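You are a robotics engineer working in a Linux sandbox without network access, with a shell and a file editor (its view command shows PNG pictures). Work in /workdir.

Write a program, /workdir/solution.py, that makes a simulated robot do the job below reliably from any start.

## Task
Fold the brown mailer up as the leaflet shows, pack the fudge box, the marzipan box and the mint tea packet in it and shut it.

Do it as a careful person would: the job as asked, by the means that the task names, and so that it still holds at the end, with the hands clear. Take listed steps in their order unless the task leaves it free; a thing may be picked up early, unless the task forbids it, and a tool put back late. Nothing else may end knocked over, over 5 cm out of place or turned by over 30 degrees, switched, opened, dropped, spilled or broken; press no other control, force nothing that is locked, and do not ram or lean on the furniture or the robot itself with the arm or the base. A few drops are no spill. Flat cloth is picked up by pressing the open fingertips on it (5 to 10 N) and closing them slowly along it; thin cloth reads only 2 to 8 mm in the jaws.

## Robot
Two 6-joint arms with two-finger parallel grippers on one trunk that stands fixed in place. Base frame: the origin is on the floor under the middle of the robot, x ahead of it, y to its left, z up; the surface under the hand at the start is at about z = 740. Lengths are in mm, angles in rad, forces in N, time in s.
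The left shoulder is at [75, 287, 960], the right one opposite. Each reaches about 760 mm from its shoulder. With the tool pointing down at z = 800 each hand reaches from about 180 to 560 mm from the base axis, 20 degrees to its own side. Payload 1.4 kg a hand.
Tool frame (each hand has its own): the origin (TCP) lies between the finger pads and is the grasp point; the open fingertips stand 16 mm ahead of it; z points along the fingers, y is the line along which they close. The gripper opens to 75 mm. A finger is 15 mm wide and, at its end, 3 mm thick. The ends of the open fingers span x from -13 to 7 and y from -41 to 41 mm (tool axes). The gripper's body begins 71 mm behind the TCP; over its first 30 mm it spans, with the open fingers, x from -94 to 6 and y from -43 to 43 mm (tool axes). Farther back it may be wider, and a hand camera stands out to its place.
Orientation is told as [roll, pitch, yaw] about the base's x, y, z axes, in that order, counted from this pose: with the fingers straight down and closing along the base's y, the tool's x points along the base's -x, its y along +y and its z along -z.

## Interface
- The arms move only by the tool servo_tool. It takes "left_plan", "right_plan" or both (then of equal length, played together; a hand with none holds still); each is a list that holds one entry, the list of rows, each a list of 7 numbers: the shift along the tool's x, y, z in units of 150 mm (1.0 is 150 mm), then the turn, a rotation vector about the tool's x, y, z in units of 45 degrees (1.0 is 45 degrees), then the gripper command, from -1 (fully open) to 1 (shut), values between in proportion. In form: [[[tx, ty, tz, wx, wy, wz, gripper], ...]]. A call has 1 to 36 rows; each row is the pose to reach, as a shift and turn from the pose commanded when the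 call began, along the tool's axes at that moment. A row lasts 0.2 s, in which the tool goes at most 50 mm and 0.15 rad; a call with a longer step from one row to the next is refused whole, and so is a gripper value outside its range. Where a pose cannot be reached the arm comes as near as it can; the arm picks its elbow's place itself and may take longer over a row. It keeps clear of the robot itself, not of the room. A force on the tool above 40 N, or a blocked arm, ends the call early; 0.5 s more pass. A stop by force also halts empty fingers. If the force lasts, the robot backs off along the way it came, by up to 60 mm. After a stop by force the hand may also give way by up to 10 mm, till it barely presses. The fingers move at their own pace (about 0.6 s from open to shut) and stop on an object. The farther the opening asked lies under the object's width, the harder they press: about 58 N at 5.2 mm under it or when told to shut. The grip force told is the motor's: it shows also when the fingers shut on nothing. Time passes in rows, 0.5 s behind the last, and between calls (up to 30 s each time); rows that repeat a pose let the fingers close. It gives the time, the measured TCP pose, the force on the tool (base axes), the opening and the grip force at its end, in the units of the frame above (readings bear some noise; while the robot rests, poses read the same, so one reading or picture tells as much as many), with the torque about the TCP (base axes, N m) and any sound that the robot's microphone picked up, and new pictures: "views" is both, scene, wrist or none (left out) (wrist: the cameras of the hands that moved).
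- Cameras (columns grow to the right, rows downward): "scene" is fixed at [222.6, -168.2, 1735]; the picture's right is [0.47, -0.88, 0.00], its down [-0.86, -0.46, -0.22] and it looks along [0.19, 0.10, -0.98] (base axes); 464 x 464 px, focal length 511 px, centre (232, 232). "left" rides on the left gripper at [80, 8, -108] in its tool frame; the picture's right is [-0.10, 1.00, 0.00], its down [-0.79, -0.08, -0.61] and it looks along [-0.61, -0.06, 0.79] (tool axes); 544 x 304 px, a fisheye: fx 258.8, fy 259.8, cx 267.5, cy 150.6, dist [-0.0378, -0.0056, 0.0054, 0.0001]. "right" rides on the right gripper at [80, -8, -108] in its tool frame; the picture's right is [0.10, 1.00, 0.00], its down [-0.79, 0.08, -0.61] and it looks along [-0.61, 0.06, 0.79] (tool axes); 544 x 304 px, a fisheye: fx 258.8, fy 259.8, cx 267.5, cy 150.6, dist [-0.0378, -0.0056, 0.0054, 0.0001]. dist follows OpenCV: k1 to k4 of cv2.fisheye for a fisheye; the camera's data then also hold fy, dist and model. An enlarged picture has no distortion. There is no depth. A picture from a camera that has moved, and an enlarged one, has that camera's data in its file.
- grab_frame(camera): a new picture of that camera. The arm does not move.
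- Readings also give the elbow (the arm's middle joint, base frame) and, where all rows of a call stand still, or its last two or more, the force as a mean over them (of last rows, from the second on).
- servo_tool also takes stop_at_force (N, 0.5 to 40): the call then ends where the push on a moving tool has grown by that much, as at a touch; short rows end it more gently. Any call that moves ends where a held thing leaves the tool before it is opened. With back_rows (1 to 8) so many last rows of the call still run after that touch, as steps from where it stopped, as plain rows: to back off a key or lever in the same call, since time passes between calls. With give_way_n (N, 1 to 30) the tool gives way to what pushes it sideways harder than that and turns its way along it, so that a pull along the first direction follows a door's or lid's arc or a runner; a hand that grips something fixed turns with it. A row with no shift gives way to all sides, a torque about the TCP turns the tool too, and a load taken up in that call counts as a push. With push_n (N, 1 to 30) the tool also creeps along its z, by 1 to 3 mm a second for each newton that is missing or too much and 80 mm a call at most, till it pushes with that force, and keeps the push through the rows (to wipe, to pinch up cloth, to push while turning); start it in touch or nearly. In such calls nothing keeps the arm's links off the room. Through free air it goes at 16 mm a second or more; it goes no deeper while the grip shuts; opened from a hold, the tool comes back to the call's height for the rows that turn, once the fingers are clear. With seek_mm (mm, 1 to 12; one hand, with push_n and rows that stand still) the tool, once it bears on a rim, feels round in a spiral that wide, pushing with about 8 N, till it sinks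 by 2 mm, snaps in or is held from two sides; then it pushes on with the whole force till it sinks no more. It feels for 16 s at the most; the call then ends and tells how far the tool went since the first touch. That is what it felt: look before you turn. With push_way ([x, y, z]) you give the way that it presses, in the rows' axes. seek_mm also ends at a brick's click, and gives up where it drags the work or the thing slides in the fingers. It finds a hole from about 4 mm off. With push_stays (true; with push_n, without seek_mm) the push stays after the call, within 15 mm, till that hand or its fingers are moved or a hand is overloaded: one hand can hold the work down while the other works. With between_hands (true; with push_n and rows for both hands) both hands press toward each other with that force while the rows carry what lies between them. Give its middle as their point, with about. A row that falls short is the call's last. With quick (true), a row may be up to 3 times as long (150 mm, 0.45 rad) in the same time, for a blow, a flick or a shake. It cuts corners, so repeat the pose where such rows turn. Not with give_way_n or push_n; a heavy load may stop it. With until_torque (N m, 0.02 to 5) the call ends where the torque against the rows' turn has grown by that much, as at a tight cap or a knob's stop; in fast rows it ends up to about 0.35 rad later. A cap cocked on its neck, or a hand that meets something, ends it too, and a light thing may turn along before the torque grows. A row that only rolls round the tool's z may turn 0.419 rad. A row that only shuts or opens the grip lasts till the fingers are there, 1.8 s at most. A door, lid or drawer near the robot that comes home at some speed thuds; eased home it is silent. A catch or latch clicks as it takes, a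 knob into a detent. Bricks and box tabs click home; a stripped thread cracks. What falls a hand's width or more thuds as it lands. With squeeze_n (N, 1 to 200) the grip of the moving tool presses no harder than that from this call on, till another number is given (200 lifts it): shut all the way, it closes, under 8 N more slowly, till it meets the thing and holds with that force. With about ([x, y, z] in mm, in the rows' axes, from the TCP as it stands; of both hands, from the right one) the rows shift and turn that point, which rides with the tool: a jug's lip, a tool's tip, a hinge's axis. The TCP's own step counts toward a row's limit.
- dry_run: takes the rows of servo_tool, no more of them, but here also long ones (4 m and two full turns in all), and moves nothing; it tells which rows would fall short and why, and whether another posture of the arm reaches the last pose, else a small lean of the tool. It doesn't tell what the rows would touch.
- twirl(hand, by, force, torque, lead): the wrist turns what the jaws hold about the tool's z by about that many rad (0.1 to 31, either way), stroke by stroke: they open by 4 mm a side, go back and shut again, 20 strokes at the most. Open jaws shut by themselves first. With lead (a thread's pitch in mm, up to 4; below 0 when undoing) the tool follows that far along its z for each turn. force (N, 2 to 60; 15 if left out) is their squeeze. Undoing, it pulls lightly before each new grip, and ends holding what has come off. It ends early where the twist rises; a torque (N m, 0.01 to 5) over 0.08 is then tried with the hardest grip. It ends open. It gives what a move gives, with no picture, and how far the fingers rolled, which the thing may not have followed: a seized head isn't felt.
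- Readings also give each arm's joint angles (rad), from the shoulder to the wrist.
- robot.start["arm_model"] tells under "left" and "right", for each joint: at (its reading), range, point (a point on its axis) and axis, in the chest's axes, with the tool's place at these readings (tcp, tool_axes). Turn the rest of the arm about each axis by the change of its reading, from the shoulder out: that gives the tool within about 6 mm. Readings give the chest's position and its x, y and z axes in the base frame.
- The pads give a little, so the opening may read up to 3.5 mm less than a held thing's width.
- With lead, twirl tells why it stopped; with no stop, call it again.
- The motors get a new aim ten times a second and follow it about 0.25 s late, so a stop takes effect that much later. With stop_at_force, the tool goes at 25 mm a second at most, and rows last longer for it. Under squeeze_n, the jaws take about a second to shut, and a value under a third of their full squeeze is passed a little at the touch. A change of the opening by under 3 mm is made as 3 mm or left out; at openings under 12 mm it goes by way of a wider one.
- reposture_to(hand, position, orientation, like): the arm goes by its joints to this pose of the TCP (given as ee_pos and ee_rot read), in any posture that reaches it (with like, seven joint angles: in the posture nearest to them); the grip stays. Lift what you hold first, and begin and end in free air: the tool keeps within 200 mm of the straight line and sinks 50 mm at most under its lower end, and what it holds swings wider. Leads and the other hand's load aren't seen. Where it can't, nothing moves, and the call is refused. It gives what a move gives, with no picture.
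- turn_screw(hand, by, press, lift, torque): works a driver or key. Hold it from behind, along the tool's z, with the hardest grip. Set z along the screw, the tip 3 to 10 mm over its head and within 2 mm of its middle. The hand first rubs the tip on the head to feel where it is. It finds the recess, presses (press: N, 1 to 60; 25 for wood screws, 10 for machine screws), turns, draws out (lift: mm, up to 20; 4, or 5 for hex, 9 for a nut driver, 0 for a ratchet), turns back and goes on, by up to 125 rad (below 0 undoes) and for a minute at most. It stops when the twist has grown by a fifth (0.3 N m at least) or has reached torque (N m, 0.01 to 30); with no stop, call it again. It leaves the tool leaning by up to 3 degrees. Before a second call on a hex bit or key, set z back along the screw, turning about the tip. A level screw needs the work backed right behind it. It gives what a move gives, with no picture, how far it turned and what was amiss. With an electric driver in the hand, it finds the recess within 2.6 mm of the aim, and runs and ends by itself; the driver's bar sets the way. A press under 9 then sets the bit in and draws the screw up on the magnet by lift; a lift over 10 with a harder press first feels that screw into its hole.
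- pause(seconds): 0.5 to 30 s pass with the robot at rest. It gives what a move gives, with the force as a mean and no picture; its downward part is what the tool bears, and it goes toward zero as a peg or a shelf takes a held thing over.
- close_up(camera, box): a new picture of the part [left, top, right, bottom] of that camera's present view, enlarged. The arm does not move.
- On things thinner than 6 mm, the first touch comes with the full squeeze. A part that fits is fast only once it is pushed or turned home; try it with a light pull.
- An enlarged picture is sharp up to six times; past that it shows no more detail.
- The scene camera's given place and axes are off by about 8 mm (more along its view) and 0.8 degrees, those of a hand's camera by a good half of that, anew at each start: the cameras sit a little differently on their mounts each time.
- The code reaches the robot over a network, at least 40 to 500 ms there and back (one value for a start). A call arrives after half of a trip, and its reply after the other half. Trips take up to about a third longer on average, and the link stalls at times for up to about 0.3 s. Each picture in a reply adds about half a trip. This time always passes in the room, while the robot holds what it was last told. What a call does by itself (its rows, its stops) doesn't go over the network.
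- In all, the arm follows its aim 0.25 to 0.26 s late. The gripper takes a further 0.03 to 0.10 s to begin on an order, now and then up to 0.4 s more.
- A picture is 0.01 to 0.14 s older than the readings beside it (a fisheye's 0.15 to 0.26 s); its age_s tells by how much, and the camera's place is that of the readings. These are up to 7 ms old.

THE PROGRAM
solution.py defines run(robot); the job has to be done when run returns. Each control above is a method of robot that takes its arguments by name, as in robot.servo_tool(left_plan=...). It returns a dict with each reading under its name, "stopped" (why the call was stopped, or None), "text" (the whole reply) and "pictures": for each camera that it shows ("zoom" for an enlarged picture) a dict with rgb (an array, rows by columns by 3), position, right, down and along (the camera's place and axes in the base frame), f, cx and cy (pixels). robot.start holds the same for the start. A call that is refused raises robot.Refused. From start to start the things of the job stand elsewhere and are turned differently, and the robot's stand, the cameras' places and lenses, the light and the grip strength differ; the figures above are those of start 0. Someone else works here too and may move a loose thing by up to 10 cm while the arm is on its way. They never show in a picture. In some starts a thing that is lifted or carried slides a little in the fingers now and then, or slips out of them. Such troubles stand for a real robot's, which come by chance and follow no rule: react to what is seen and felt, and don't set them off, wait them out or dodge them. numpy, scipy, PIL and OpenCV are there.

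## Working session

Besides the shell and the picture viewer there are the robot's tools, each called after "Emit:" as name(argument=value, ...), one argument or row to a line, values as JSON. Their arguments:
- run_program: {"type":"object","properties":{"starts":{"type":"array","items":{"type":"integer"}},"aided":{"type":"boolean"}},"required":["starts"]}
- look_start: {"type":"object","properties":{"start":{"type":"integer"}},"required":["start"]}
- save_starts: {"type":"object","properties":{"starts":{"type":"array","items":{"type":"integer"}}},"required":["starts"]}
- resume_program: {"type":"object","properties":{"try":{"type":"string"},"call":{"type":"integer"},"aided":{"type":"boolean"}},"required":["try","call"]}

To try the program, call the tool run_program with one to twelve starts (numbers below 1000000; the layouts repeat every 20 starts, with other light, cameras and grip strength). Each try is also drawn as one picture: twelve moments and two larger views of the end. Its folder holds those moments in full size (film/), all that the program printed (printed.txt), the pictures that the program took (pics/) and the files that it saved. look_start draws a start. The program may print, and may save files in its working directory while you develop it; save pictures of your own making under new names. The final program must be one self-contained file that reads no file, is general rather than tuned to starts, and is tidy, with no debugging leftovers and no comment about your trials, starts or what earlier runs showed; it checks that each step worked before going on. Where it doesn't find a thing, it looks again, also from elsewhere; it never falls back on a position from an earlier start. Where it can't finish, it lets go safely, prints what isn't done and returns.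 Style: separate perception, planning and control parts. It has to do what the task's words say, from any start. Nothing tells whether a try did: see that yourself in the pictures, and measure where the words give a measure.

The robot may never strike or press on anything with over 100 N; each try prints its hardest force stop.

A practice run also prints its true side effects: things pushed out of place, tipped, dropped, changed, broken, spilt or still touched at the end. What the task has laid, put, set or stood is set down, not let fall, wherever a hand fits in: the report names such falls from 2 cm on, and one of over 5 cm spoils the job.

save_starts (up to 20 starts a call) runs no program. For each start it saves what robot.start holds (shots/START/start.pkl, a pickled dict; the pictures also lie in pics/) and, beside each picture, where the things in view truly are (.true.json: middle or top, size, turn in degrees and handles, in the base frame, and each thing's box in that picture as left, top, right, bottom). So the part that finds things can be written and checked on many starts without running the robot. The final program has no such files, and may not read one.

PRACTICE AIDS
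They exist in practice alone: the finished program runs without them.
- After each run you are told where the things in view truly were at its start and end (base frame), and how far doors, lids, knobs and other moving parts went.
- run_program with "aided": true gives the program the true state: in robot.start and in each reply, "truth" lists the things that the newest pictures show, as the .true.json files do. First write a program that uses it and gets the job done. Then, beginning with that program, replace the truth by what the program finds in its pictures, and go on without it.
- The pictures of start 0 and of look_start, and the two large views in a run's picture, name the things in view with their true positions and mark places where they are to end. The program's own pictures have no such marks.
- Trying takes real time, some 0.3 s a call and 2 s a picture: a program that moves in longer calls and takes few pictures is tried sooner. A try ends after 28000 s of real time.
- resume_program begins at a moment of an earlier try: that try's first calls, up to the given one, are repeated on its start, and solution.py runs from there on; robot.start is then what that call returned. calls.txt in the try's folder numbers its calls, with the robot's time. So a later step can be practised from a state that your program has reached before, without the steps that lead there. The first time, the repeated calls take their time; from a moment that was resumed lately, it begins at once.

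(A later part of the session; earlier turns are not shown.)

```bash
cd /workdir; cat src/f_plan.py
```

```text
# ---------------------------------------------------------------- planning: keys
# Keys are planned in the mailer's axes for the left hand and the left side. The right hand gets their mirror image.

OPEN = 75.0
WORK_X, FLAT_X, OVERFOLD_X, WORK_Y = 365.0, (325.0, 338.0), 300.0, (-60.0, 120.0)
MIRROR = np.diag([1.0, -1.0, 1.0, 1.0])
BACK_EAR, FRONT_EAR = "left back ear", "left front ear"
TRAY = {"back": 90}


class Key:
    """A pose of the tool, its opening, and the force and moment (N m) that it is to exert there."""

    def __init__(self, t, width, force=(0, 0, 0), at=None, moment=(0, 0, 0)):
        self.t, self.width = t, width
        self.force, self.moment = vec(*force), vec(*moment)
        self.at = apply(t, TIP) if at is None else vec(*at)

    def moved(self, motion):
        matrix = motion[:3, :3]
        return Key(motion @ self.t, self.width, matrix @ self.force, apply(motion, self.at), matrix @ self.moment)

    def off(self, u=0, v=0, z=0, back=0, width=None):
        """The key without its load, shifted, drawn back along the fingers, or with another opening."""
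        return Key(shift(u, v, z) @ self.t @ shift(0, 0, -back), self.width if width is None else width)

    def on_side(self, side):
        if side == "left":
            return self
        flip = vec(1, -1, 1)
        return Key(MIRROR @ self.t @ MIRROR, self.width, flip * self.force, flip * self.at, -flip * self.moment)


def attitude(yaw, near, out):
    """Fingers down and turned by yaw; then the hand leans towards the robot and to the left."""
    up = unit(vec(-np.tan(np.radians(near)), np.tan(np.radians(out)), 1))
    axis = np.cross(UP, up)
    return rotation(axis / np.sinc(np.arccos(up[2]) / np.pi)) @ rotation(UP * np.radians(yaw)) @ FINGERS_DOWN


def leaning(near, out):
    """Fingers that close along v, leaning towards the robot and then rolled to the left."""
    return rotation(-X * np.radians(out)) @ rotation(-Y * np.radians(near)) @ FINGERS_DOWN


def key_at(point, matrix, width, tool_point=TIP, force=(0, 0, 0)):
    """The key that puts a point of the tool at a point and exerts a force there."""
    return Key(pose(matrix, vec(*point) - matrix @ tool_point), width, force, point)


def low_corner(matrix, y):
    """The lower corner of a fingertip."""
    return vec(6 if matrix[2, 0] < 0 else -7, y, 16)


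def spot(name, angles, u, v, z=0):
    return apply(folded(name, angles), (u, v, z))


def carried(grip, name, angles):
    """For a tool pose that grips a panel at some angles: the tool's pose as a function of the angles."""
    relative = inverse(folded(name, angles)) @ grip
    return lambda new_angles: folded(name, new_angles) @ relative


# ---------------------------------------------------------------- planning: looking

def lookout(yaw, near, out, place):
    return Key(pose(attitude(yaw, near, out), place), OPEN)


REST = lookout(-10, 0, 15, (-40, 215, 190))
OTHER_LOOKOUTS = [lookout(-90, 0, 24, (0, 185, 230)), lookout(-20, 15, 15, (10, 215, 260))]
CALIBRATION_LOOKOUTS = [lookout(10, 32, 10, (80, 130, 130)), lookout(-60, 20, 40, (30, 130, 110)),
                        lookout(-90, 0, 12, (10, 130, 150)), lookout(25, 5, 35, (-30, 170, 110)), REST]
LID_LOOKOUT = lookout(-90, 0, 42, (-30, 145, 95))
TRAY_LOOKOUT = lookout(0, 12, 0, (-35, 8, 140))
ITEM_LOOKOUTS = [lookout(0, 12, 0, (60, 260, 190)), lookout(0, 30, 0, (140, 190, 170)),
                 lookout(0, -14, 0, (-90, 290, 170)), lookout(30, 15, 0, (60, 330, 190))]


# ---------------------------------------------------------------- planning: the flat blank

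def slide_key(z, press=0):
    """Shut fingertips over the flat side wall."""
    return key_at((40, 118, CARD + z), FINGERS_DOWN, 0, force=-press * UP)


def drag_keys(start, end, press):
    """A fingertip that presses on the blank drags it from one pose to another; it overshoots, as friction holds it back."""
    way = (end[:3, 3] - start[:3, 3]) / max(distance(start, end), 10)
    return [Key(t, 0, press * (way / 2 - UP)) for t in (start, shift(9 * way) @ end)]


def press_key(place, z, press=0):
    """Both open fingertips on the blank, to pin it."""
    return key_at((*place, CARD + z), attitude(-90, 0, 28), 60, (6, 0, 16), -press * UP)


def ear_key(angle, yaw, lean, depth, push, lift):
    """The outer finger's pad against the edge or the underside of the back ear."""
    frame, matrix = folded(BACK_EAR, {BACK_EAR: angle}), attitude(yaw, 10, lean)
    along, normal = frame[:3, 1], frame[:3, 2]
    tip = apply(frame, (86, 144, 0)) + depth * (matrix[:, 2] if matrix[:, 2] @ normal < 0 else -along)
    return key_at(tip, matrix, 40, low_corner(matrix, 20), lift * normal - push * along)


def ear_lift():
    """The pad rubs the flat ear's edge up off the table."""
    return [ear_key(*row) for row in ((0, 12, 9, 0, 11, 0), (4, 12, 9, 0, 11, 0.5), (8, 12, 9, 0, 11, 1),
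                                      (12, 11, 10, 0, 11, 1), (16, 10, 12, 0, 11, 1), (20, 9, 15, 0, 11, 1.5),
                                      (25, 7, 20, 0, 10, 1.5), (30, 5, 25, 0, 9, 2), (37, 3, 30, 0, 8, 2.5),
                                      (45, 0, 33, 0, 7, 3), (52, 0, 33, 0, 6, 3))]


def ear_sweep(angle, top):
    """The finger gets under the raised ear and sweeps it far over, since it springs back."""
    depth = min((54 * sin(angle) - 3) / cos(30), 20)
    rows = [(37, 32, depth, 4, 1.5), (50, 33, depth, 3, 2), (62, 30, 14, 1, 2), (75, 26, 15, 0, 2), (90, 22, 16, 0, 2.5),
            (110, 18, 16, 0, 3), (130, 15, 16, 0, 3), (top, 15, 16, 0, 3.5)]
    rows = [(angle, 30, depth, 0, 0), (angle + 5, 30, depth, 3, 0.5)] + [row for row in rows if row[0] > angle + 10]
    return [ear_key(a, 0, *rest) for a, *rest in rows]


# ---------------------------------------------------------------- planning: front and back walls

EAR_PAD = vec(-4, 0, 5)


def ear_grip(angles, u, spin):
    """The jaws round the raised back ear, the handle for the back wall; the hand is upright at a wall angle of spin."""
    t = tool_pose(vec(u, EAR_V + 42, CARD / 2), vec(-sin(spin), -cos(spin), 0), -UP, EAR_PAD)
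    return Key(folded(BACK_EAR, angles) @ t, 30)


def sprung_back(angle):
    """Where a crease comes to rest after it has been held at an angle."""
    return 0.63 * (angle - 12)


def back_wall_key(grip, wall, press, pull, limit=90):
    """The hand that holds the ear at an angle of the back wall; past a limit the ear turns in the pads."""
    place = apply(grip({"back": wall, BACK_EAR: 89}), EAR_PAD)
    matrix = grip({"back": min(wall, limit), BACK_EAR: 89})[:3, :3]
    return Key(pose(matrix, place - matrix @ EAR_PAD), 0, (-pull, 0, -press), place)


def raising_key(grip, wall):
    """The pads' torque alone is too weak for the crease: the hand helps by a pull at first and by a press later."""
    return back_wall_key(grip, wall, np.interp(wall, (15, 35, 50, 75), (0, 3, 7, 11)), np.interp(wall, (15, 30, 48, 75), (4, 7, 7, 2)))


def lid_down_key(wall, gap=0):
    """Shut fingertips on the lid's inside: they lay it on the table, which tips the base up."""
    return key_at(spot("back", {"back": wall}, 160, 40, CARD + gap), attitude(0, 22, 0), 0)


def front_grip(tilt, wall, width, v=35, depth=32, spin=20):
    """The jaws round the front wall."""
    t = tool_pose(vec(-BASE_U - depth, v, CARD / 2), vec(cos(spin), -sin(spin), 0), UP)
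    return Key(folded("front", {"base": tilt, "front": wall}) @ t, width)


def tipped_front_grip(tilt, wall):
    """The hand comes steeper than the front wall stands, so as to stay clear of the trunk."""
    key = front_grip(tilt, wall, 60)
    return key.moved(turn(Y, np.clip(max(100 - tilt, 56) - tilt - wall, 0, 32), key.at))


def front_wall_key(tilt, wall, moment, press=None):
    """The hand folds the front wall, and bears down on the crease so that the base stays on its back edge."""
    press = moment * 1000 / (2 * BASE_U) if press is None else press
    return Key(front_grip(tilt, wall, 0).t, 0, -press * UP, spot("base", {"base": tilt}, -BASE_U, 35), moment * Y)


def front_ear_sweep(angle, top):
    """Shut fingertips push the front ear round, far past the right angle."""
    hinge, keys = vec(-61, EAR_V, 30), []
    for a in [angle - 24] + [a for a in (0, 25, 50, 75, 100, 115, 128) if angle - 5 < a < top - 8] + [top]:
        along, normal = vec(sin(a), cos(a), 0), vec(cos(a), -sin(a), 0)
        tip = hinge + along * 46 - normal * np.interp(a, (0, 25, 100, 146), (11, 16, 8, 6)) + UP * np.interp(a, (0, 90), (-3, 2))
        keys.append(key_at(tip, attitude(-90, 0, np.interp(a, (25, 120), (20, 42))), 0, force=normal * max(a, 0) / 38))
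    return keys


# ---------------------------------------------------------------- planning: rolling a side wall

def roll_key(v, z, out, width, near, push, u):
    return key_at((u, v, z), leaning(near, out), width, (0, width / 2, 16), -push * Y)


def straddle_key(z, out, width, near, u):
    """The outer finger props the outer wall while the inner finger folds the inner wall down."""
    matrix, outer = leaning(near, out), vec(u, 96, z)
    inner = outer - matrix[:, 1] * width
    lever = (inner - (0, 88, 66))[1:]
    fold = np.degrees(np.arctan2(-lever[0], lever[1])) % 360
    folding = (280 + 1.2 * fold) / max(np.hypot(*lever), 20) * vec(0, -cos(fold), -sin(fold))
    at = outer if out > 3 else vec(u, 96, 62)
    propping = max(0, (480 - np.cross(inner - (0, BASE_V, 0), folding)[0]) / at[2] + 1.5)
    return Key(key_at(outer, matrix, width, (0, width / 2, 16)).t, width, folding - propping * Y, at,
               np.cross(inner - at, folding) / 1000)


def roll_sweep():
    """From under the side's edge to the outer wall standing upright between the fingers."""
    return [roll_key(*row) for row in ((212, 22, 50, 0, 8, 0, 30), (196, 48, 48, 0, 12, 1, 30), (182, 62, 48, 15, 20, 2, 25),
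                                       (160, 62, 48, 46, 28, 3, 15), (135, 56, 48, 60, 32, 4, 10),
                                       (114, 52, 48, 60, 34, 5, 8))]


def roll_over():
    return [straddle_key(*row) for row in ((48, 48, 58, 36, 8), (50, 35, 46, 38, 10), (52, 18, 35, 41, 12),
                                           (48, 6, 29, 44, 22), (38, 0, 25, 48, 32), (28, 0, 23, 49, 40))]


def clamp_key(width=0, push=0, press=0):
    """The jaws round the rolled wall; the palm can press its top strip down."""
    return Key(roll_key(90, 28, 0, 0, 48, 0, 34).t, width, (0, -push, -press), (-35, 90, 67))


class Holder:
    """The hand that holds the mailer down with a force at a point, and with a moment that keeps the back wall up."""

    def __init__(self, t, at, press, moment):
        self.t, self.at, self.press, self.moment = t, at, press, moment

    def key(self, tilt=0, push=0, prop=0):
        """It can tilt the mailer about its own side, which lifts the other side, or brace it against the other hand."""
        return Key(turn(X, -tilt, (0, BASE_V, 0)) @ self.t, 0, (0, -push, -self.press), self.at, (prop, -self.moment, 0))


def leant_back(t, deg):
    """A tool pose that holds the back wall, with the wall let back by an angle."""
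    return turn(Y, deg, (BASE_U, 0, 0)) @ t


# ---------------------------------------------------------------- planning: the items

CARRY_Z, GATE_U, GATE_V = 30.0, -25.0, 205.0
PACKING_PITCH, FETCHING_PITCHES = 18.0, (18.0, 6.0, -6.0, -18.0, 36.0)
PACKED_V, FINGER_ROOM, SLOT_V, PUSHED_V = 63.5, 7.0, 78.0, 68.0
TRAY_RIM = Shape(np.eye(4), [0 if name in ("base", "lid", "flap") or "wing" in name else 90 for name in NAMES]).rim[::2]


def hand_beside(box, place):
    return "left" if place[1, 3] > box[1, 3] else "right"


def item_grip(pitch):
    """The tool's pose on an item, whose origin is the middle of its underside."""
    return tool_pose(vec(-np.clip(pitch, -18, 18), 0, 7), vec(sin(pitch), 0, -cos(pitch)), Y, (0, 0, 12))


class Carriage:
    """A grip on an item and the item's poses on its way, judged by the arm's reach and the hand's clearance."""

    def __init__(self, arm, pitch, route, obstacles):
        self.grip, self.route = item_grip(pitch), route
        tools = [blend(a, b, part) @ self.grip for a, b in zip(route[1:], route[2:]) for part in np.linspace(0, 1, 6)]
        room = min(arm.room(t) for t in [route[0] @ self.grip] + tools[::2] + tools[-1:])
        gap = min(hand_gap(t, obstacles) for t in tools + [shift(z * UP) @ tools[0] for z in (-CARRY_Z, 50, 100)])
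        self.feasible = room > -0.1 and gap > 10
        self.merit = (self.feasible + min(room, 0.05) + min(gap, 22) / 200 - abs(pitch - PACKING_PITCH) / 1000
                      - abs(yaw_of(inverse(route[0]) @ route[-1])) / 5000)


def best_carriage(arm, place, goal, obstacles, pitches=(PACKING_PITCH,)):
    """The best way to take an item by either end and bring it, low over the table, to above a goal."""
    carriages = []
    for start in (place, place @ turn(UP, 180)):
        lifted, high = (shift(CARRY_Z * UP) @ t for t in (start, goal))
        (x, y, z), (goal_x, goal_y, _) = lifted[:3, 3], high[:3, 3]
        vias = [pose(t[:3, :3], position) for t, position in
                ((high, (x, y, z)), (lifted, (goal_x, goal_y, z)), (lifted, (x, goal_y, z)), (high, (x, goal_y, z)))]
        carriages += [Carriage(arm, pitch, [start, lifted, via, high], obstacles)
                      for via in [blend(lifted, high, 0.5)] + vias for pitch in pitches]
    return max(carriages, key=lambda carriage: carriage.merit)


def packing_carriage(arms, place, tray):
    """The hand on an item's side, and how it brings the item to the gate beside the tray."""
    hand = hand_beside(tray, place)
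    return hand, best_carriage(arms[hand], place, tray @ shift(GATE_U, SIDE[hand] * GATE_V, 0), apply(tray, TRAY_RIM))


def handier_y(arms, place, tray):
    """The nearest place across the table for the tray at which an item can be packed; None if there is none."""
    ys = sorted(range(-90, 151, 30), key=lambda y: abs(y - tray[1, 3]))
    return next((y for y in ys if packing_carriage(arms, place, on_table(WORK_X, y, 0))[1].feasible), None)


def free_slot(name, spans):
    """Where across the tray an item is let down, given the spans of those in it, and how high the floor is there."""
    _, width, height = ITEMS[name]

    def room(v):
        return min([max(low - v, v - high) - width / 2 for low, high in spans] + [FINGER_ROOM])

    places = np.arange(-75, 76 - width) + width / 2
    v = max(places, key=lambda v: room(v) - abs(v - clear_of_wings(name, v)) / 20 + v / 200)
    return (v, 0.0) if room(v) > 2 else (0.0, height)


def clear_of_wings(name, v):
    """The nearest place across the tray where the lid's wings come down beside an item and not on it."""
    return np.clip(v, ITEMS[name][1] / 2 - PACKED_V, PACKED_V - ITEMS[name][1] / 2)


def beside_items_key(v):
    """Shut fingertips low in the tray near its side wall, with the hand leaning away from that."""
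    return key_at((-10, v, CARD + 8), attitude(0, 22, -14), 0)


def footprint(name, place, margin=0.0):
    half = ITEMS[name][:2] / 2 + np.asarray(margin)
    return apply(place, [(a * half[0], b * half[1], 0) for a, b in ((1, 1), (-1, 1), (-1, -1), (1, -1))])


def overlapping(a, b):
    return cv2.intersectConvexConvex(*(cv2.convexHull(np.float32(p)[:, :2].copy()) for p in (a, b)))[0] > 0


def work_areas(box, goal):
    """What the blank sweeps on its way to a goal and in its later shifts, and where the fingers work beside it."""
    flat = [np.c_[panel.outline, 0 * panel.outline[:, 0]] for panel in PANELS.values()]
    areas = [np.vstack([apply(blend(box, goal, part), corners) for part in (0, 0.5, 1)]) for corners in flat]
    x, y, _ = goal[:3, 3]
    for x_range, v in (((x + 70, x + 120), 185), ((OVERFOLD_X - 55, WORK_X + 60), 226), ((WORK_X + 15, WORK_X + 45), 245)):
        areas.append(np.array([(along, y + s * v) for along in x_range for s in (1, -1)]))
    return areas


def in_the_way(name, place, areas):
    return any(overlapping(footprint(name, place, 8), area) for area in areas)


def free_spots(name, items, ground, box, areas):
    """Places on an item's side of the mailer with room for it and the fingers, outside some areas; the nearest first."""
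    here = items[name]
    others = [footprint(other, place, 12) for other, place in items.items() if other != name]
    side = np.sign(apply(inverse(box), here[:3, 3])[1])
    spots = [box @ shift(u, side * v, 0) for u in range(10, 236, 25) for v in range(210, 290, 15)]
    spots = [spot for spot in spots if not in_the_way(name, spot, areas)
             and not any(overlapping(footprint(name, spot, 12), other) for other in others)
             and ground.share_free(footprint(name, spot, (4, 22))) > 0.97]
    return sorted(spots, key=lambda spot: distance(spot, here) + 2 * abs(apply(inverse(box), spot[:3, 3])[1]))


def work_place(box, items, ground):
    """Where the flat blank is worked: near the middle of the free table, with few items to be moved out of the way."""
    def trouble(goal):
        areas = work_areas(box, goal)
        hindering = [name for name, place in items.items() if in_the_way(name, place, areas)]
        return abs(goal[1, 3] - middle) + sum(25 if free_spots(name, items, ground, goal, areas) else 200 for name in hindering)

    x, middle = np.clip(box[0, 3], *FLAT_X), ground.middle(box[1, 3])
    return min((on_table(x, np.clip(middle + aside, *WORK_Y), 0) for aside in range(-40, 41, 10)), key=trouble)


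# ---------------------------------------------------------------- planning: flap, wings and lid

def flap_grip(lid, flap, width=0, moment=0, push=0):
    """The jaws round the tuck flap."""
    angles = {**TRAY, "lid": lid, "flap": flap}
    t = folded("flap", angles) @ tool_pose(vec(FLAP_U + 26, 45, CARD / 2), vec(-cos(45), -sin(45), 0), -UP)
    return Key(t, width, -folded("lid", angles)[:3, 2] * push, spot("lid", angles, FLAP_U, 45, CARD / 2), -moment * Y)


def wing_key(lid, wing, width, push=0, reach=40, gap=0):
    """The front finger's tip on the outside of the wing; the rear finger props the lid."""
    frame, matrix = folded("left wing", {**TRAY, "lid": lid, "left wing": wing}), attitude(90, 0, 58)
    corner = low_corner(matrix, -np.sign(matrix[0, 1]) * width / 2)
    return key_at(apply(frame, (180, WING_V + reach, -gap)), matrix, width, corner, frame[:3, 2] * push)


def wing_sweep(lid, angle):
    rows = ((28, 52, 3, 41), (52, 54, 3, 40), (80, 54, 4, 36), (100, 52, 5, 37), (118, 46, 5), (135, 36, 4), (150, 26, 2),
            (160, 13))
    return [wing_key(lid, angle, 54, gap=gap) for gap in (25, 5)] + [wing_key(lid, *row) for row in rows if row[0] > angle + 5]


FLAP_REACH, LID_REACH, TUCKING_FLAP = 33.0, 73.0, 107.0


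def corner_hand(near):
    return rotation(-Y * np.radians(near)) @ attitude(-90, 0, 35)


def leverage(rest):
    """A lid that rests far forward hardly resists, so the finger has to press farther out on the flap."""
    return np.interp(rest, (20, 35), (0, 13))


def tuck_key(lid, flap, farther, gap=0):
    """The front finger presses on the flap and so draws the lid down; the rear one is close behind the lid."""
    reach, near = np.interp(lid, (10, 46), (18, 28)) + farther, np.interp(lid, (10, 46), (-14, 0))
    front, width = spot("flap", {**TRAY, "lid": lid, "flap": flap}, FLAP_U + reach, 8, -gap), 54 + 1.5 * farther
    return key_at(front, corner_hand(near), width, (6, -width / 2, 16), vec(-1, 0, -3) * (gap == 0))


def pinch_rows(rest, flap):
    """Lid angle, flap angle and push, step by step from a flap angle on, for a lid that rests at an angle."""
    return [(max(48, rest + np.interp(bend, (76, 97), (9, -3))), bend, np.interp(bend, (69, 90, 125), (2, 3.2, 9.2)))
            for bend in range(69, 126, 7) if bend > min(flap + 5, 89)]


def pinch_key(lid, flap, push, farther):
    """The fingertips pinch the corner of flap and lid: the opening sets the flap's bend, the height sets the lid's."""
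    angles = {**TRAY, "lid": lid, "flap": flap}
    front, rear = spot("flap", angles, FLAP_U + FLAP_REACH + farther, 8), spot("lid", angles, LID_U + LID_REACH, 8)
    span = rear - front
    matrix = corner_hand(np.degrees(np.arctan2(span[2], span[0])))
    return key_at((front + rear) / 2, matrix, min(OPEN, np.linalg.norm(span)), (6, 0, 16), (push, 0, -1.8 - 0.4 * push))


def pinched_angles(t, width):
    """The angles of lid and flap at which they lie against the two fingertips."""
    def slant(tip, hinge):
        return np.degrees(np.arctan2(hinge[0] - tip[0], tip[2] - hinge[2])) % 360

    front, rear = sorted(apply(t, [(6, s * width / 2, 16) for s in (1, -1)]), key=lambda tip: tip[0])
    lid = wrap(slant(rear, spot("back", TRAY, LID_U, 0))) + 1
    return lid, slant(front, spot("lid", {**TRAY, "lid": lid}, FLAP_U, 0)) - lid + 5


def backstop_key(gap, push=0):
    """Shut fingertips behind the back wall."""
    matrix = attitude(-32, -14, 55)
    return key_at((BASE_U + CARD / 2 + gap, -6, 48), matrix, 0, (6, 0, 16), -push * X)


def lid_key(lid, press, near=-4, width=OPEN, push=0):
    """The rear finger's tip on the lid."""
    point = spot("lid", {**TRAY, "lid": lid}, LID_U + LID_REACH, 8)
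    return key_at(point, corner_hand(near), width, (6, width / 2, 16), (push, 0, -press))
```

```bash
cd /workdir; cat src/g_control.py src/h_job.py
```

```text
# ---------------------------------------------------------------- control: the arms

SAG = vec(0, 0, 2)


class Control:
    """Turns key poses into rows for the servo tool and keeps the latest readings."""

    def __init__(self, robot):
        self.robot, self.reading, self.clicks = robot, robot.start, 0
        self.arms = {hand: Arm(robot.start, hand) for hand in SIDE}
        self.errors = {hand: ArmError(arm, hand) for hand, arm in self.arms.items()}
        self.aim = {hand: self.measured(hand) for hand in SIDE}
        self.opening = {hand: self.width(hand) for hand in SIDE}

    def measured(self, hand):
        matrix = Rotation.from_euler("xyz", self.reading[hand + "_ee_rot"]).as_matrix() @ FINGERS_DOWN
        return pose(matrix, self.reading[hand + "_ee_pos"])

    def tool(self, hand):
        """Where the tool truly is."""
        return self.errors[hand].true_pose(self.measured(hand))

    def width(self, hand):
        return self.reading[hand + "_width"]

    def grip(self, hand):
        return self.reading[hand + "_finger_force"]

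    def force(self, hand):
        return vec(*self.reading[hand + "_wrist_force"])

    def resync(self, hand):
        """In free air the hand rests near its command: what lies beyond the joints' friction is a lost count."""
        here, aim = self.measured(hand), self.aim[hand]
        off = here[:3, 3] + SAG - aim[:3, 3]
        twist = rotvec_of(here @ inverse(aim))
        self.aim[hand] = pose(rotation(twist - np.clip(twist, -0.012, 0.012)) @ aim[:3, :3],
                              aim[:3, 3] + off - np.clip(off, -1.5, 1.5))

    def between(self, stations, step):
        """Rows that lead from the present aim through the stations, none longer than a step."""
        rows = {hand: [(self.aim[hand], self.opening[hand])] for hand in stations}
        for index in range(max(len(way) for way in stations.values())):
            goals = {hand: way[min(index, len(way) - 1)] for hand, way in stations.items()}
            ways = [inverse(rows[hand][-1][0]) @ goal for hand, (goal, _) in goals.items()]
            count = int(np.ceil(max(max(np.linalg.norm(way[:3, 3]) / step, np.linalg.norm(rotvec_of(way)) / 0.13, 1)
                                    for way in ways) - 1e-6))
            for hand, (goal, width) in goals.items():
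                origin = rows[hand][-1][0]
                rows[hand] += [(blend(origin, goal, (k + 1) / count), width) for k in range(count)]
        return {hand: way[1:] for hand, way in rows.items()}

    def command(self, hand, key):
        arm, error = self.arms[hand], self.errors[hand]
        return arm.eased(key.t, lambda t: arm.loaded(error.read_pose(t), key.force, key.at, key.moment))

    def rows(self, plans, step, hold):
        """The poses and openings, row by row and all within reach, that lead each hand through its keys."""
        rows = self.between({hand: [(self.command(hand, key), key.width) for key in keys] for hand, keys in plans.items()}, step)
        rows = self.between({hand: [(self.arms[hand].eased(t, margin=REACH_MARGIN / 3), width) for t, width in way]
                             for hand, way in rows.items()}, step)
        return {hand: way + way[-1:] * hold for hand, way in rows.items()}

    def call(self, rows, **options):
        for hand, way in rows.items():
            ways = [(inverse(self.aim[hand]) @ t, width) for t, width in way]
            options[hand + "_plan"] = [[[*(t[:3, 3] / 150), *(rotvec_of(t) / (np.pi / 4)), 1 - 2 * width / OPEN]
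                                        for t, width in ways]]
            if "push_n" in options:
                options["push_way"] = list(self.aim[hand][:3, :3].T @ -UP)
        self.reading = self.robot.servo_tool(**options)
        self.clicks += str(self.reading.get("heard")).count("click")
        for hand, way in rows.items():
            self.aim[hand], self.opening[hand] = way[-1]
        short = [hand for hand in rows if any(name.startswith(hand + " hand out of") for name in self.reading)]
        for hand in SIDE if self.reading["stopped"] else short:
            self.aim[hand] = self.measured(hand)
        return not (self.reading["stopped"] or short)

    def move(self, plans, step=30.0, hold=1, views="none", free=False, through_slips=True, **options):
        """Leads the hands through their keys; tells whether they got to the end."""
        rows = self.rows(plans, step, hold)
        standing = {hand: [(self.aim[hand], self.opening[hand])] for hand in SIDE if hand not in plans}
        while any(rows.values()):
            last = all(len(way) <= 36 for way in rows.values())
            if self.call({hand: way[:36] for hand, way in rows.items()}, views=views if last else "none", **options):
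                rows = {hand: way[36:] for hand, way in rows.items()}
                continue
            slip = re.search(r"row (\d+).*left the tool", self.reading["stopped"] or "")
            if not (slip and through_slips):
                return False
            rows = self.between({**standing, **{hand: way[int(slip[1]) - 1:] for hand, way in rows.items()}}, step)
        for hand in plans if free else ():
            self.resync(hand)
        return True

    def pause(self, seconds):
        self.reading = self.robot.pause(seconds=seconds)

    def picture(self, hand):
        """The picture that came with the latest readings, or else a new one."""
        pictures = self.reading.get("pictures", {})
        return (pictures if hand in pictures else self.robot.grab_frame(camera=hand)["pictures"])[hand]


# ---------------------------------------------------------------- control: hands and eyes at the mailer

HOLDS_CARD, ROLLED_WIDTH = 1.0, 11.5


class Hindered(Exception):
    """An attempt has to be broken off; it may be made again."""


class Unfinished(Exception):
    """A step cannot be done."""


def named(side, angles):
    """Crease angles planned for the left side under their names for a side, and the other way round."""
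    if side == "left":
        return dict(angles)
    return {re.sub("left|right", lambda word: OTHER[word[0]], name): angle for name, angle in angles.items()}


class Bench:
    """Moves the hands in the mailer's axes and looks at the mailer."""

    def __init__(self, robot):
        self.control = Control(robot)
        self.sight = Sight(self.control.errors)
        self.frame, self.home = on_table(WORK_X, 0, 0), None
        self.resting, self.locked = set(), set()

    @property
    def angles(self):
        return self.sight.belief.angles

    def near_hand(self):
        return "left" if self.frame[1, 3] > 0 else "right"

    def tool(self, hand):
        """The tool's pose in the mailer's axes, as the left hand would have it."""
        t = inverse(self.frame) @ self.control.tool(hand)
        return t if hand == "left" else MIRROR @ t @ MIRROR

    def move(self, plans, **options):
        """Leads the hands through keys in the base's axes."""
        self.resting -= set(plans)
        if not self.control.move(plans, **options):
            raise Hindered(self.control.reading["stopped"] or "a pose is out of reach")

    def go_both(self, plans, **options):
        self.move({hand: [key.on_side(hand).moved(self.frame) for key in keys] for hand, keys in plans.items()}, **options)

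    def go(self, hand, *keys, **options):
        self.go_both({hand: keys}, **options)

    def approach(self, hand, *keys):
        """Goes through free air to the last key and checks from there that the mailer lies as expected."""
        self.go(hand, *keys, step=40, hold=2, free=True, views="wrist")
        self.glance(hand)

    def grasp(self, hand, key, back=55):
        """Takes the card that a key's open jaws surround, coming along the fingers."""
        self.approach(hand, key.off(back=back, z=65), key.off(back=back))
        self.go(hand, key, step=15)
        self.go(hand, key.off(width=0), hold=4, squeeze_n=200)
        self.check_hold(hand)

    def bear_down(self, hand, key):
        """Nears a pressing key from just above it and then feels for its force."""
        eased = key.moved(shift(3 * UP))
        self.go(hand, eased, step=5)
        self.go(hand, eased, hold=4, push_n=-key.force[2])

    def check_hold(self, hand):
        if self.control.width(hand) < HOLDS_CARD:
            raise Hindered(f"the {hand} hand holds no card")

    def let_go(self, hand, width=34, back=70, up=0):
        key = Key(self.tool(hand), self.control.opening[hand])
        opened = key.off(width=width)
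        self.go(hand, key, opened, opened, opened.off(z=up, back=back), free=True, squeeze_n=200)

    def in_reach(self, hand, lookout):
        """A lookout in the base's axes: square to the robot and not too far out, however the mailer lies."""
        return lookout.on_side(hand).moved(on_table(*np.clip(self.frame[:2, 3], (330, -90), (370, 130)), 0))

    def rest(self, *hands, views="none"):
        """Takes the hands up and out to where they overlook the mailer; one after the other if need be."""
        def go_out(movers):
            plans = {}
            for hand in movers:
                here = Key(self.tool(hand), self.control.opening[hand])
                lifted = here.off(v=25, z=np.clip(150 - here.t[2, 3], 0, None)).on_side(hand).moved(self.frame)
                plans[hand] = [lifted, self.in_reach(hand, REST)][hand in self.resting:]
            self.move(plans, step=45, hold=2, free=True, views=views, squeeze_n=200)
            self.resting |= set(movers)

        try:
            go_out(hands)
        except Hindered:
            for hand in sorted(hands, key=lambda hand: -self.tool(hand)[2, 3]):
                self.disentangle(hand)
                go_out([hand])

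    def disentangle(self, hand):
        """Brings a hand that is stuck at the trunk or at the other arm up and upright, by whichever way is open."""
        for way in ((30, 0), (0, 40), (60, 40), (-40, 40), (0, 0)):
            here = self.control.tool(hand)
            upright = blend(here, pose(self.in_reach(hand, REST).t[:3, :3], here[:3, 3]), 0.4)
            rise = np.clip(TABLE_Z + 200 - here[2, 3], 0, 60)
            if self.control.move({hand: [Key(shift(way[0], way[1] * SIDE[hand], rise) @ upright, self.control.opening[hand])]}):
                return

    def get_clear(self, *hands):
        """Lets go of whatever the hands touch and draws them back."""
        for hand in sorted(set(hands) - self.resting):
            self.control.resync(hand)
            try:
                self.let_go(hand, min(OPEN, self.control.width(hand) + 24))
            except Hindered:
                pass

    def shots(self, hands):
        return [self.sight.shot(hand, self.control.picture(hand), self.control.measured(hand)) for hand in hands]

    def shots_from(self, lookout):
        """Pictures of both hands from a lookout, or from as near to it as they get."""
        self.resting = set()
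        self.control.move({hand: [self.in_reach(hand, lookout)] for hand in SIDE}, step=45, hold=2, free=True, views="wrist")
        return self.shots(SIDE)

    def follow_belief(self):
        box = self.sight.belief.box
        self.frame = shift(box[:3, 3]) @ turn(UP, yaw_of(box))

    def glance(self, hand):
        """Corrects the belief by a hand's picture; one that does not fit is taken again once the arm has settled."""
        prior = self.sight.belief.assuming(self.folded_creases(), 2, slide=3)
        fit = self.sight.refine(self.shots([hand]), prior)
        if fit.share <= GOOD_SHARE:
            self.control.pause(1.0)
            self.control.resync(hand)
            fit = self.sight.refine(self.shots([hand]), prior)
        if fit.against > 12 and fit.share < 0.45:
            raise Hindered("the mailer is not where it was")
        self.follow_belief()

    def folded_creases(self):
        """The creases that may have moved by themselves; the lid's does once it stands on the back wall."""
        return {name: angle for name, angle in self.angles.items()
                if (abs(angle) > 5 or name == "lid" and self.locked) and name not in self.locked}

    def lock(self, angles):
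        self.locked |= set(angles)
        self.sight.adopt(self.sight.belief.knowing(angles))

    def survey(self, outcomes=({},), measure=(), slide=8.0):
        """Finds out which outcome came about and where the mailer is; looks from elsewhere while that is unclear."""
        self.rest(*SIDE, views="wrist")
        shots = self.shots(SIDE)
        before = self.sight.belief.assuming(self.folded_creases(), 3, slide=slide)
        priors = [before.assuming(outcome) for outcome in outcomes]
        for lookout in [None] + OTHER_LOOKOUTS:
            shots += self.shots_from(lookout) if lookout else []
            best, *rivals = self.sight.ranked(shots, priors)
            rivals = [rival for rival in rivals if any(abs(rival.angles[name] - best.angles[name]) > 8 for name in measure)]
            if (best.share > GOOD_SHARE and all(best.doubt(name) < 3.5 for name in measure)
                    and all(rival.score < best.score - 6 for rival in rivals)):
                break
        if not self.resting:
            self.rest(*SIDE)
        if best.share < 0.55:
            raise Unfinished("the mailer cannot be made out")
        self.sight.adopt(best)
        self.follow_belief()

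    def calibrate(self):
        """Finds the blank, and learns from views of it how the hands and their cameras truly lie."""
        control, sight, seen = self.control, self.sight, []

        def note():
            for hand in SIDE:
                seen.append((hand, control.picture(hand), control.measured(hand)))
                sight.learn_camera(*seen[-1], control.width(hand))
            return [sight.shot(*view) for view in seen[-2:]]

        for lookout in [None, REST] + OTHER_LOOKOUTS:
            if lookout:
                self.shots_from(lookout)
            if sight.find_blank(note()):
                break
        else:
            raise Unfinished("the blank was not found")
        self.follow_belief()
        for lookout in [REST] + CALIBRATION_LOOKOUTS:
            self.shots_from(lookout)
            note()
        self.resting = set(SIDE)
        shots = [sight.shot(*view) for view in seen]
        sight.adopt(Belief.at_start(sight.belief.box).assuming(slide=10))
        for pair in zip(shots[::2], shots[1::2]):
            if sight.refine(pair, sight.belief).share <= GOOD_SHARE:
                sight.refine(pair, sight.belief.searched(pair))
        self.follow_belief()
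        sight.map_ground(shots)
        sight.spot_items(shots, ITEMS)
```

```bash
cd /workdir; sed -n 1,340p src/i_steps.py
```

```text
# ---------------------------------------------------------------- control: the job's steps

ROLLED = {"back ear": 90, "front ear": 90, "outer": 90, "top": 84, "inner": 96}


def each(crease, *angles, **others):
    """Outcomes that differ in one crease's angle."""
    return [{crease: angle, **others} for angle in angles]


class Job(Bench):
    """The steps of the job. Each is attempted, checked by sight and attempted again if need be."""

    def __init__(self, robot):
        super().__init__(robot)
        self.packed = {}

    def attempt(self, what, action):
        try:
            action()
        except Hindered as trouble:
            print(f"{what}: {trouble}")
            self.get_clear(*SIDE)

    def achieve(self, what, done, action, outcomes=lambda: [{}], measure=(), tries=5):
        for _ in range(tries):
            if done():
                return
            self.attempt(what, self.square_up if self.has_strayed() else action)
            self.survey(outcomes(), measure)
        if not done():
            raise Unfinished(what)

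    def fold(self, crease, least, action, outcomes, also=(), tries=7):
        """Works a crease till it shows an angle. Sight errs by a few degrees, so each repeat needs one degree less."""
        bars = iter([least, *range(least, 0, -1)])
        self.achieve(f"folding the {crease}", lambda: self.angles[crease] > next(bars), action, outcomes,
                     [crease, *also], tries)

    def lies_at(self, goal, slack=15.0):
        off = inverse(goal) @ self.frame
        return np.hypot(*off[:2, 3]) < slack and abs(yaw_of(off)) < slack / 3

    def toward(self, hand, x=None, y=None):
        """The motion, in a hand's planning axes, that brings the mailer square to a place."""
        here = self.frame[:3, 3]
        motion = inverse(self.frame) @ on_table(here[0] if x is None else x, here[1] if y is None else y, 0)
        return motion if hand == "left" else MIRROR @ motion @ MIRROR

    def shifted(self, hand, motion):
        motion = motion if hand == "left" else MIRROR @ motion @ MIRROR
        self.frame = self.frame @ motion
        self.home = None if self.home is None else self.frame
        self.sight.adopt(self.sight.belief.assuming(box=self.sight.belief.box @ motion, slide=4))

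    def has_front(self):
        return self.angles["front"] > 60

    def has_strayed(self):
        return self.home is not None and not self.lies_at(self.home, 36) and max(self.angles["lid"], self.angles["base"]) < 15

    def square_up(self):
        if not self.has_front():
            return self.slide_blank(self.home)
        self.shift_tray(np.clip(self.frame[1, 3], *WORK_Y) if self.locked else self.home[1, 3])

    def shift_tray(self, y):
        hand = self.near_hand()
        self.hold_front_wall(hand, self.angles["front"], 3, y)
        self.let_go(hand)

    # -- room to work

    def make_room(self):
        self.find_items(ITEMS)
        self.sight.ground.add([footprint(*item) for item in self.sight.items.items()])
        goal = work_place(self.frame, self.sight.items, self.sight.ground)
        for name in ITEMS:
            self.put_aside(name, goal)
        self.achieve("sliding the blank square", lambda: self.lies_at(goal), lambda: self.slide_blank(goal))
        self.home = goal

    def slide_blank(self, goal):
        press, plans = 8, {}
        self.go_both({hand: [slide_key(120), slide_key(10)] for hand in SIDE}, free=True)
        for hand in SIDE:
            self.bear_down(hand, slide_key(0, press))
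            plans[hand] = drag_keys(*(frame @ slide_key(3).on_side(hand).t for frame in (self.frame, goal)), press)
        self.move(plans, step=10, push_n=press)
        self.shifted("left", inverse(self.frame) @ goal)
        self.go_both({hand: [slide_key(8), slide_key(70)] for hand in SIDE}, free=True)

    # -- ears, back wall and front wall

    def fold_back_ear(self, hand):
        ear = f"{hand} back ear"
        self.achieve(f"folding the {ear}", lambda: self.angles[ear] > 76, lambda: self.work_back_ear(hand),
                     lambda: each(ear, 0, 12, 25, 45, 65, 85), [ear], tries=10)

    def pin(self, hand, place):
        self.approach(hand, press_key(place, 120).off(v=30), press_key(place, 60))
        self.go(hand, press_key(place, 10), press_key(place, 3, 3), step=12)
        self.bear_down(hand, press_key(place, 0, 22))

    def unpin(self, hand, place):
        self.go(hand, press_key(place, 5), press_key(place, 50).off(v=10), free=True)

    def work_back_ear(self, hand):
        angle = self.angles[f"{hand} back ear"]
        self.pin(OTHER[hand], (75, 60))
        if angle < 11:
            self.lift_back_ear(hand)
        else:
            self.sweep_back_ear(hand, angle)
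        self.unpin(OTHER[hand], (75, 60))

    def lift_back_ear(self, hand):
        keys = ear_lift()
        start = keys[0]

        def beside(v, z, force):
            return Key(start.off(v=v, z=z).t, start.width, force, start.at)

        def contact():
            return apply(self.tool(hand) @ inverse(start.t), start.at) - start.at

        self.approach(hand, start.off(v=30, z=120), start.off(v=10, z=50))
        self.go(hand, start.off(v=10, z=10), step=20)
        self.go(hand, beside(10, -1, -4 * UP), step=5)
        table = contact()[2] + 0.12 * (self.control.force(hand)[2] - 3)
        self.go(hand, beside(3, table, -5 * UP), beside(0, table, (0, -11, -7)), step=6)
        keys = [key.moved(shift(0, contact()[1], table)) for key in keys]
        self.go(hand, *keys, step=10, hold=10)
        self.go(hand, keys[-3].off(v=8), keys[-3].off(v=35, z=10), keys[-3].off(v=45, z=70), step=15, free=True)

    def sweep_back_ear(self, hand, angle):
        keys = ear_sweep(angle, 148)
        self.approach(hand, keys[0].off(v=40, z=120), keys[0].off(v=22, z=45))
        self.go(hand, keys[0].off(v=20), keys[0], step=8)
        self.go(hand, *keys[1:], step=10, hold=25)
        self.go(hand, keys[-3], keys[-4].off(v=18), keys[-4].off(v=45, z=70), free=True)

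    def fold_back_wall(self, lowest=33):
        """Raises the back wall so far that the lid's weight does not tip the mailer."""
        def done():
            return self.angles["back"] > lowest and (self.angles["base"] < 12 or not self.has_front())

        def outcomes():
            return each("back", 0, 20, 32, 45, base=0) + [{"back": angle, "base": angle} for angle in (15, 28, 42)]

        self.achieve("raising the back wall", done, self.raise_back_wall, outcomes, ["back"])

    def take_back_ear(self, hand, u, spin):
        self.grasp(hand, ear_grip(named(hand, self.angles), u, spin), back=50)
        return carried(self.tool(hand), BACK_EAR, named(hand, self.angles))

    def raise_back_wall(self):
        """One hand holds the base down while the other turns the wall up by its ear, as far as the wrist allows."""
        holder, wall = self.near_hand(), self.angles["back"]
        hand, spin = OTHER[holder], min(wall + np.interp(abs(self.frame[1, 3]), (60, 120), (12, 7)), 42)
        if self.has_front():
            self.hold_front_wall(holder, self.angles["front"], 22)
        else:
            self.pin(holder, (0, 42))
        self.sight.adopt(self.sight.belief.assuming({"base": 0}, 1))
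        grip, top = self.take_back_ear(hand, 84, spin), spin + 42
        self.go(hand, *(raising_key(grip, angle) for angle in np.linspace(wall + 12, top, 5)), step=6, hold=25)
        self.check_hold(hand)
        self.go(hand, *(back_wall_key(grip, sprung_back(top) + more, 2, 0) for more in (15, 2)), step=8)
        self.let_go(hand)
        if self.has_front():
            self.let_go(holder)
        else:
            self.unpin(holder, (0, 42))

    def fold_front_wall(self):
        def outcomes():
            back, ears = self.angles["back"], {f"{side} front ear": -3 for side in SIDE}
            return (each("front", 0, 30, 55, 70, 83, base=0, back=back - 3, **ears) + each("front", 0, 20, 83, base=back)
                    + [{"front": 83, "base": 18, "back": 18}])

        self.fold("front", 78, self.work_front_wall, outcomes, ["base"])

    def work_front_wall(self):
        hand, tilt, wall, back = self.near_hand(), self.angles["base"], self.angles["front"], self.angles["back"]
        if tilt + wall < 30:
            self.approach(hand, lid_down_key(back, 30).off(u=-20, z=60), lid_down_key(back, 25))
            self.go(hand, *(lid_down_key(angle) for angle in np.linspace(back, 6, 4)), step=10)
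            self.go(hand, lid_down_key(6).off(z=130), free=True)
            return
        self.grasp(hand, tipped_front_grip(tilt, wall), back=44)
        self.shifted(hand, self.toward(hand, OVERFOLD_X))
        raising = [(tilt, 40, 0.3), (0.6 * tilt, 62, 0.45), (3 + 0.1 * tilt, 86, 0.55), (2, 100, 0.6)]
        self.go(hand, *(front_wall_key(*row) for row in raising if row[1] > wall), step=15)
        self.check_hold(hand)
        self.go(hand, front_wall_key(2, 118, 0.7), front_wall_key(0, 130, 0.75), front_wall_key(0, 144, 0.85), hold=28)
        self.check_hold(hand)
        self.go(hand, front_wall_key(1, 120, 0.5))
        self.shifted(hand, self.toward(hand, WORK_X))
        self.go(hand, front_wall_key(2, 105, 0.3), front_wall_key(1, 86, 0))
        self.let_go(hand)

    def hold_front_wall(self, hand, wall, press, y=None):
        """Grips the front wall, sets the mailer square and bears down on it."""
        self.grasp(hand, front_grip(self.angles["base"], self.angles["front"], 36, 31, 28, 28))
        t = carried(self.tool(hand), "front", self.angles)({"front": wall})
        self.shifted(hand, self.toward(hand, WORK_X, y))
        self.sight.adopt(self.sight.belief.assuming({"base": 0}))
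        self.go(hand, Key(t, 0).off(z=3), step=15)
        self.bear_down(hand, Key(t, 0, -press * UP, (-BASE_U, 31, 0)))
        self.check_hold(hand)

    def fold_front_ear(self, hand):
        ear = f"{hand} front ear"
        self.fold(ear, 77, lambda: self.sweep_front_ear(hand), lambda: each(ear, 0, 30, 55, 70, 85))

    def sweep_front_ear(self, hand):
        keys = front_ear_sweep(self.angles[f"{hand} front ear"], 136)
        self.hold_front_wall(OTHER[hand], 85, 22)
        self.approach(hand, keys[0].off(back=130, width=OPEN), keys[0].off(back=70, width=OPEN))
        self.go(hand, keys[0].off(back=60, width=OPEN), keys[0].off(back=60), keys[0], step=20)
        self.go(hand, *keys[1:], step=12, hold=25)
        self.check_hold(OTHER[hand])
        clear = front_ear_sweep(60, 146)[0]
        self.go(hand, keys[-2], front_ear_sweep(100, 146)[0], clear, clear.off(v=30, z=70), step=15, free=True)
        self.let_go(OTHER[hand])

    # -- side walls

    def is_rolled(self, side):
        return self.angles[f"{side} outer"] > 80 and self.angles[f"{side} top"] + self.angles[f"{side} inner"] > 165

    def side_outcomes(self, side):
        rolled = {"back": 90, "front": 89, **{f"left {part}": angle for part, angle in ROLLED.items()}}
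        sprung = [{"left outer": outer, "left top": top, "left inner": inner}
                  for outer, top, inner in ((0, 0, 0), (3, 70, 5), (20, 5, 5), (45, 10, 5), (45, 45, 25), (50, 45, 65))]
        return [named(side, outcome) for outcome in [rolled] + sprung]

    def roll_side(self, side):
        clicks = self.control.clicks
        self.achieve(f"rolling the {side} wall", lambda: self.is_rolled(side), lambda: self.roll(side),
                     lambda: self.side_outcomes(side), [f"{side} outer"], tries=6)
        self.lock({f"{side} {part}": angle for part, angle in ROLLED.items()})
        if self.is_rolled(OTHER[side]):
            self.lock({"base": 0, "front": 89.5, "back": 90})
        for _ in range(2):
            if self.control.clicks < clicks + 2:
                self.attempt(f"pressing the {side} wall home", lambda: (self.clamp(side), self.press_home(side)))
                self.survey()

    def hold_back_wall(self, hand):
        """Grips a back ear and holds the back wall a little short of upright, so that the side wall passes it freely."""
        wall = self.angles["back"]
        grip, limit = self.take_back_ear(hand, 94, min(wall - self.angles["base"], 44)), min(wall, 44) + 40

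        def key(angle, press, pull):
            return back_wall_key(grip, angle, press, pull, limit).moved(shift(3 * UP))

        rows = [(wall + 3, 5, 1), (60, 10, 3), (72, 13, 5), (limit, 15, 6)]
        self.go(hand, *(key(*row) for row in rows if row[0] > wall), step=6)
        self.check_hold(hand)
        self.go(hand, key(90, 20, 8), step=5, hold=8, squeeze_n=26, push_n=20)
        self.go(hand, key(90, 20, 8), hold=3, squeeze_n=200)
        self.check_hold(hand)
        return Holder(leant_back(self.tool(hand), 6), (BASE_U, 85, 0), 20, 0.7)

    def release_back_ear(self, hand):
        """Opens inwards and leaves upwards, so as not to bend the front ear out."""
        key = Key(self.tool(hand), 0)
        opened = key.off(v=-4, width=16)
        self.go(hand, key, opened, opened, opened.off(z=30, back=10), opened.off(z=50, back=40), free=True, squeeze_n=200)

    def clamp(self, hand):
        """Grips a rolled wall."""
        key = clamp_key(width=40)
        self.approach(hand, key.off(z=140), key.off(z=70))
        self.go(hand, key, step=15)
        self.go(hand, key.off(width=0), hold=4, squeeze_n=200)
        self.check_hold(hand)

    def hold_rolled_wall(self, hand):
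        self.clamp(hand)
        return Holder(self.tool(hand), (10, 85, 0), 18, 0)

    def squeeze_wall(self, hand):
        """Shuts the jaws till the inner wall lies against the outer one; lifts a little if its tabs catch on the base."""
        for lift in (0, 4, 8, 4):
            keys = [key.moved(shift(lift * UP)) for key in (clamp_key(20, push=5), clamp_key(push=3))]
            self.go(hand, *keys, hold=6, squeeze_n=200)
            self.check_hold(hand)
            if self.control.width(hand) < ROLLED_WIDTH:
                return
        raise Hindered("the inner wall does not come upright")

    def press_home(self, hand):
        """With the jaws lightly round a rolled wall, the palm presses on it till its two tabs click."""
        clicks = self.control.clicks
        self.go(hand, clamp_key(), hold=3, squeeze_n=12)
        if self.control.grip(hand) > 22:
            self.go(hand, clamp_key(14), clamp_key(), hold=5, squeeze_n=200)
            self.go(hand, clamp_key(), hold=3, squeeze_n=12)
        depth = beyond = 0
        for _ in range(36):
            force = np.linalg.norm(self.control.force(hand))
            beyond += self.control.clicks > clicks + 1
            if beyond > 3 or beyond and force > 28:
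                break
            depth += np.interp(force, (14, 22, 30, 32), (1, 0.5, 0.4, 0))
            self.go(hand, clamp_key(press=min(3 * depth, 24)).moved(shift(-depth * UP)), hold=5 if force > 26 else 1)
        self.go(hand, clamp_key(), hold=3, squeeze_n=200)
        self.let_go(hand, 30, 45, 40)

    def roll(self, hand):
        holder, sweep, clicks = OTHER[hand], roll_sweep(), self.control.clicks
        by_ear, ear = not self.is_rolled(holder), f"{hand} front ear"
        if self.angles[f"{hand} outer"] < 20:
            self.survey(each(ear, self.angles[ear], 68, 50), [ear])
            self.fold_front_ear(hand)
        self.fold_back_wall(29)
        holding = self.hold_back_wall(holder) if by_ear else self.hold_rolled_wall(holder)
        try:
            self.go(hand, sweep[0].off(v=45, z=100), sweep[0].off(v=33), step=40, free=True)
            self.go(holder, holding.key(tilt=9))
            self.go(hand, sweep[0], step=12)
            self.go(holder, holding.key(push=4, prop=0.9))
            self.check_hold(holder)
            self.go(hand, *sweep[1:], step=12)
            self.check_hold(holder)
            self.go(hand, *roll_over(), step=10)
            self.squeeze_wall(hand)
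            self.press_home(hand)
        except Hindered as trouble:
            print(f"rolling the {hand} wall: {trouble}")
            self.get_clear(hand)
        if not by_ear:
            return self.let_go(holder, 30, 45, 40)
        if self.control.clicks == clicks:
            self.go(holder, Key(leant_back(holding.t, 25), 0, -3 * UP), step=8)
```

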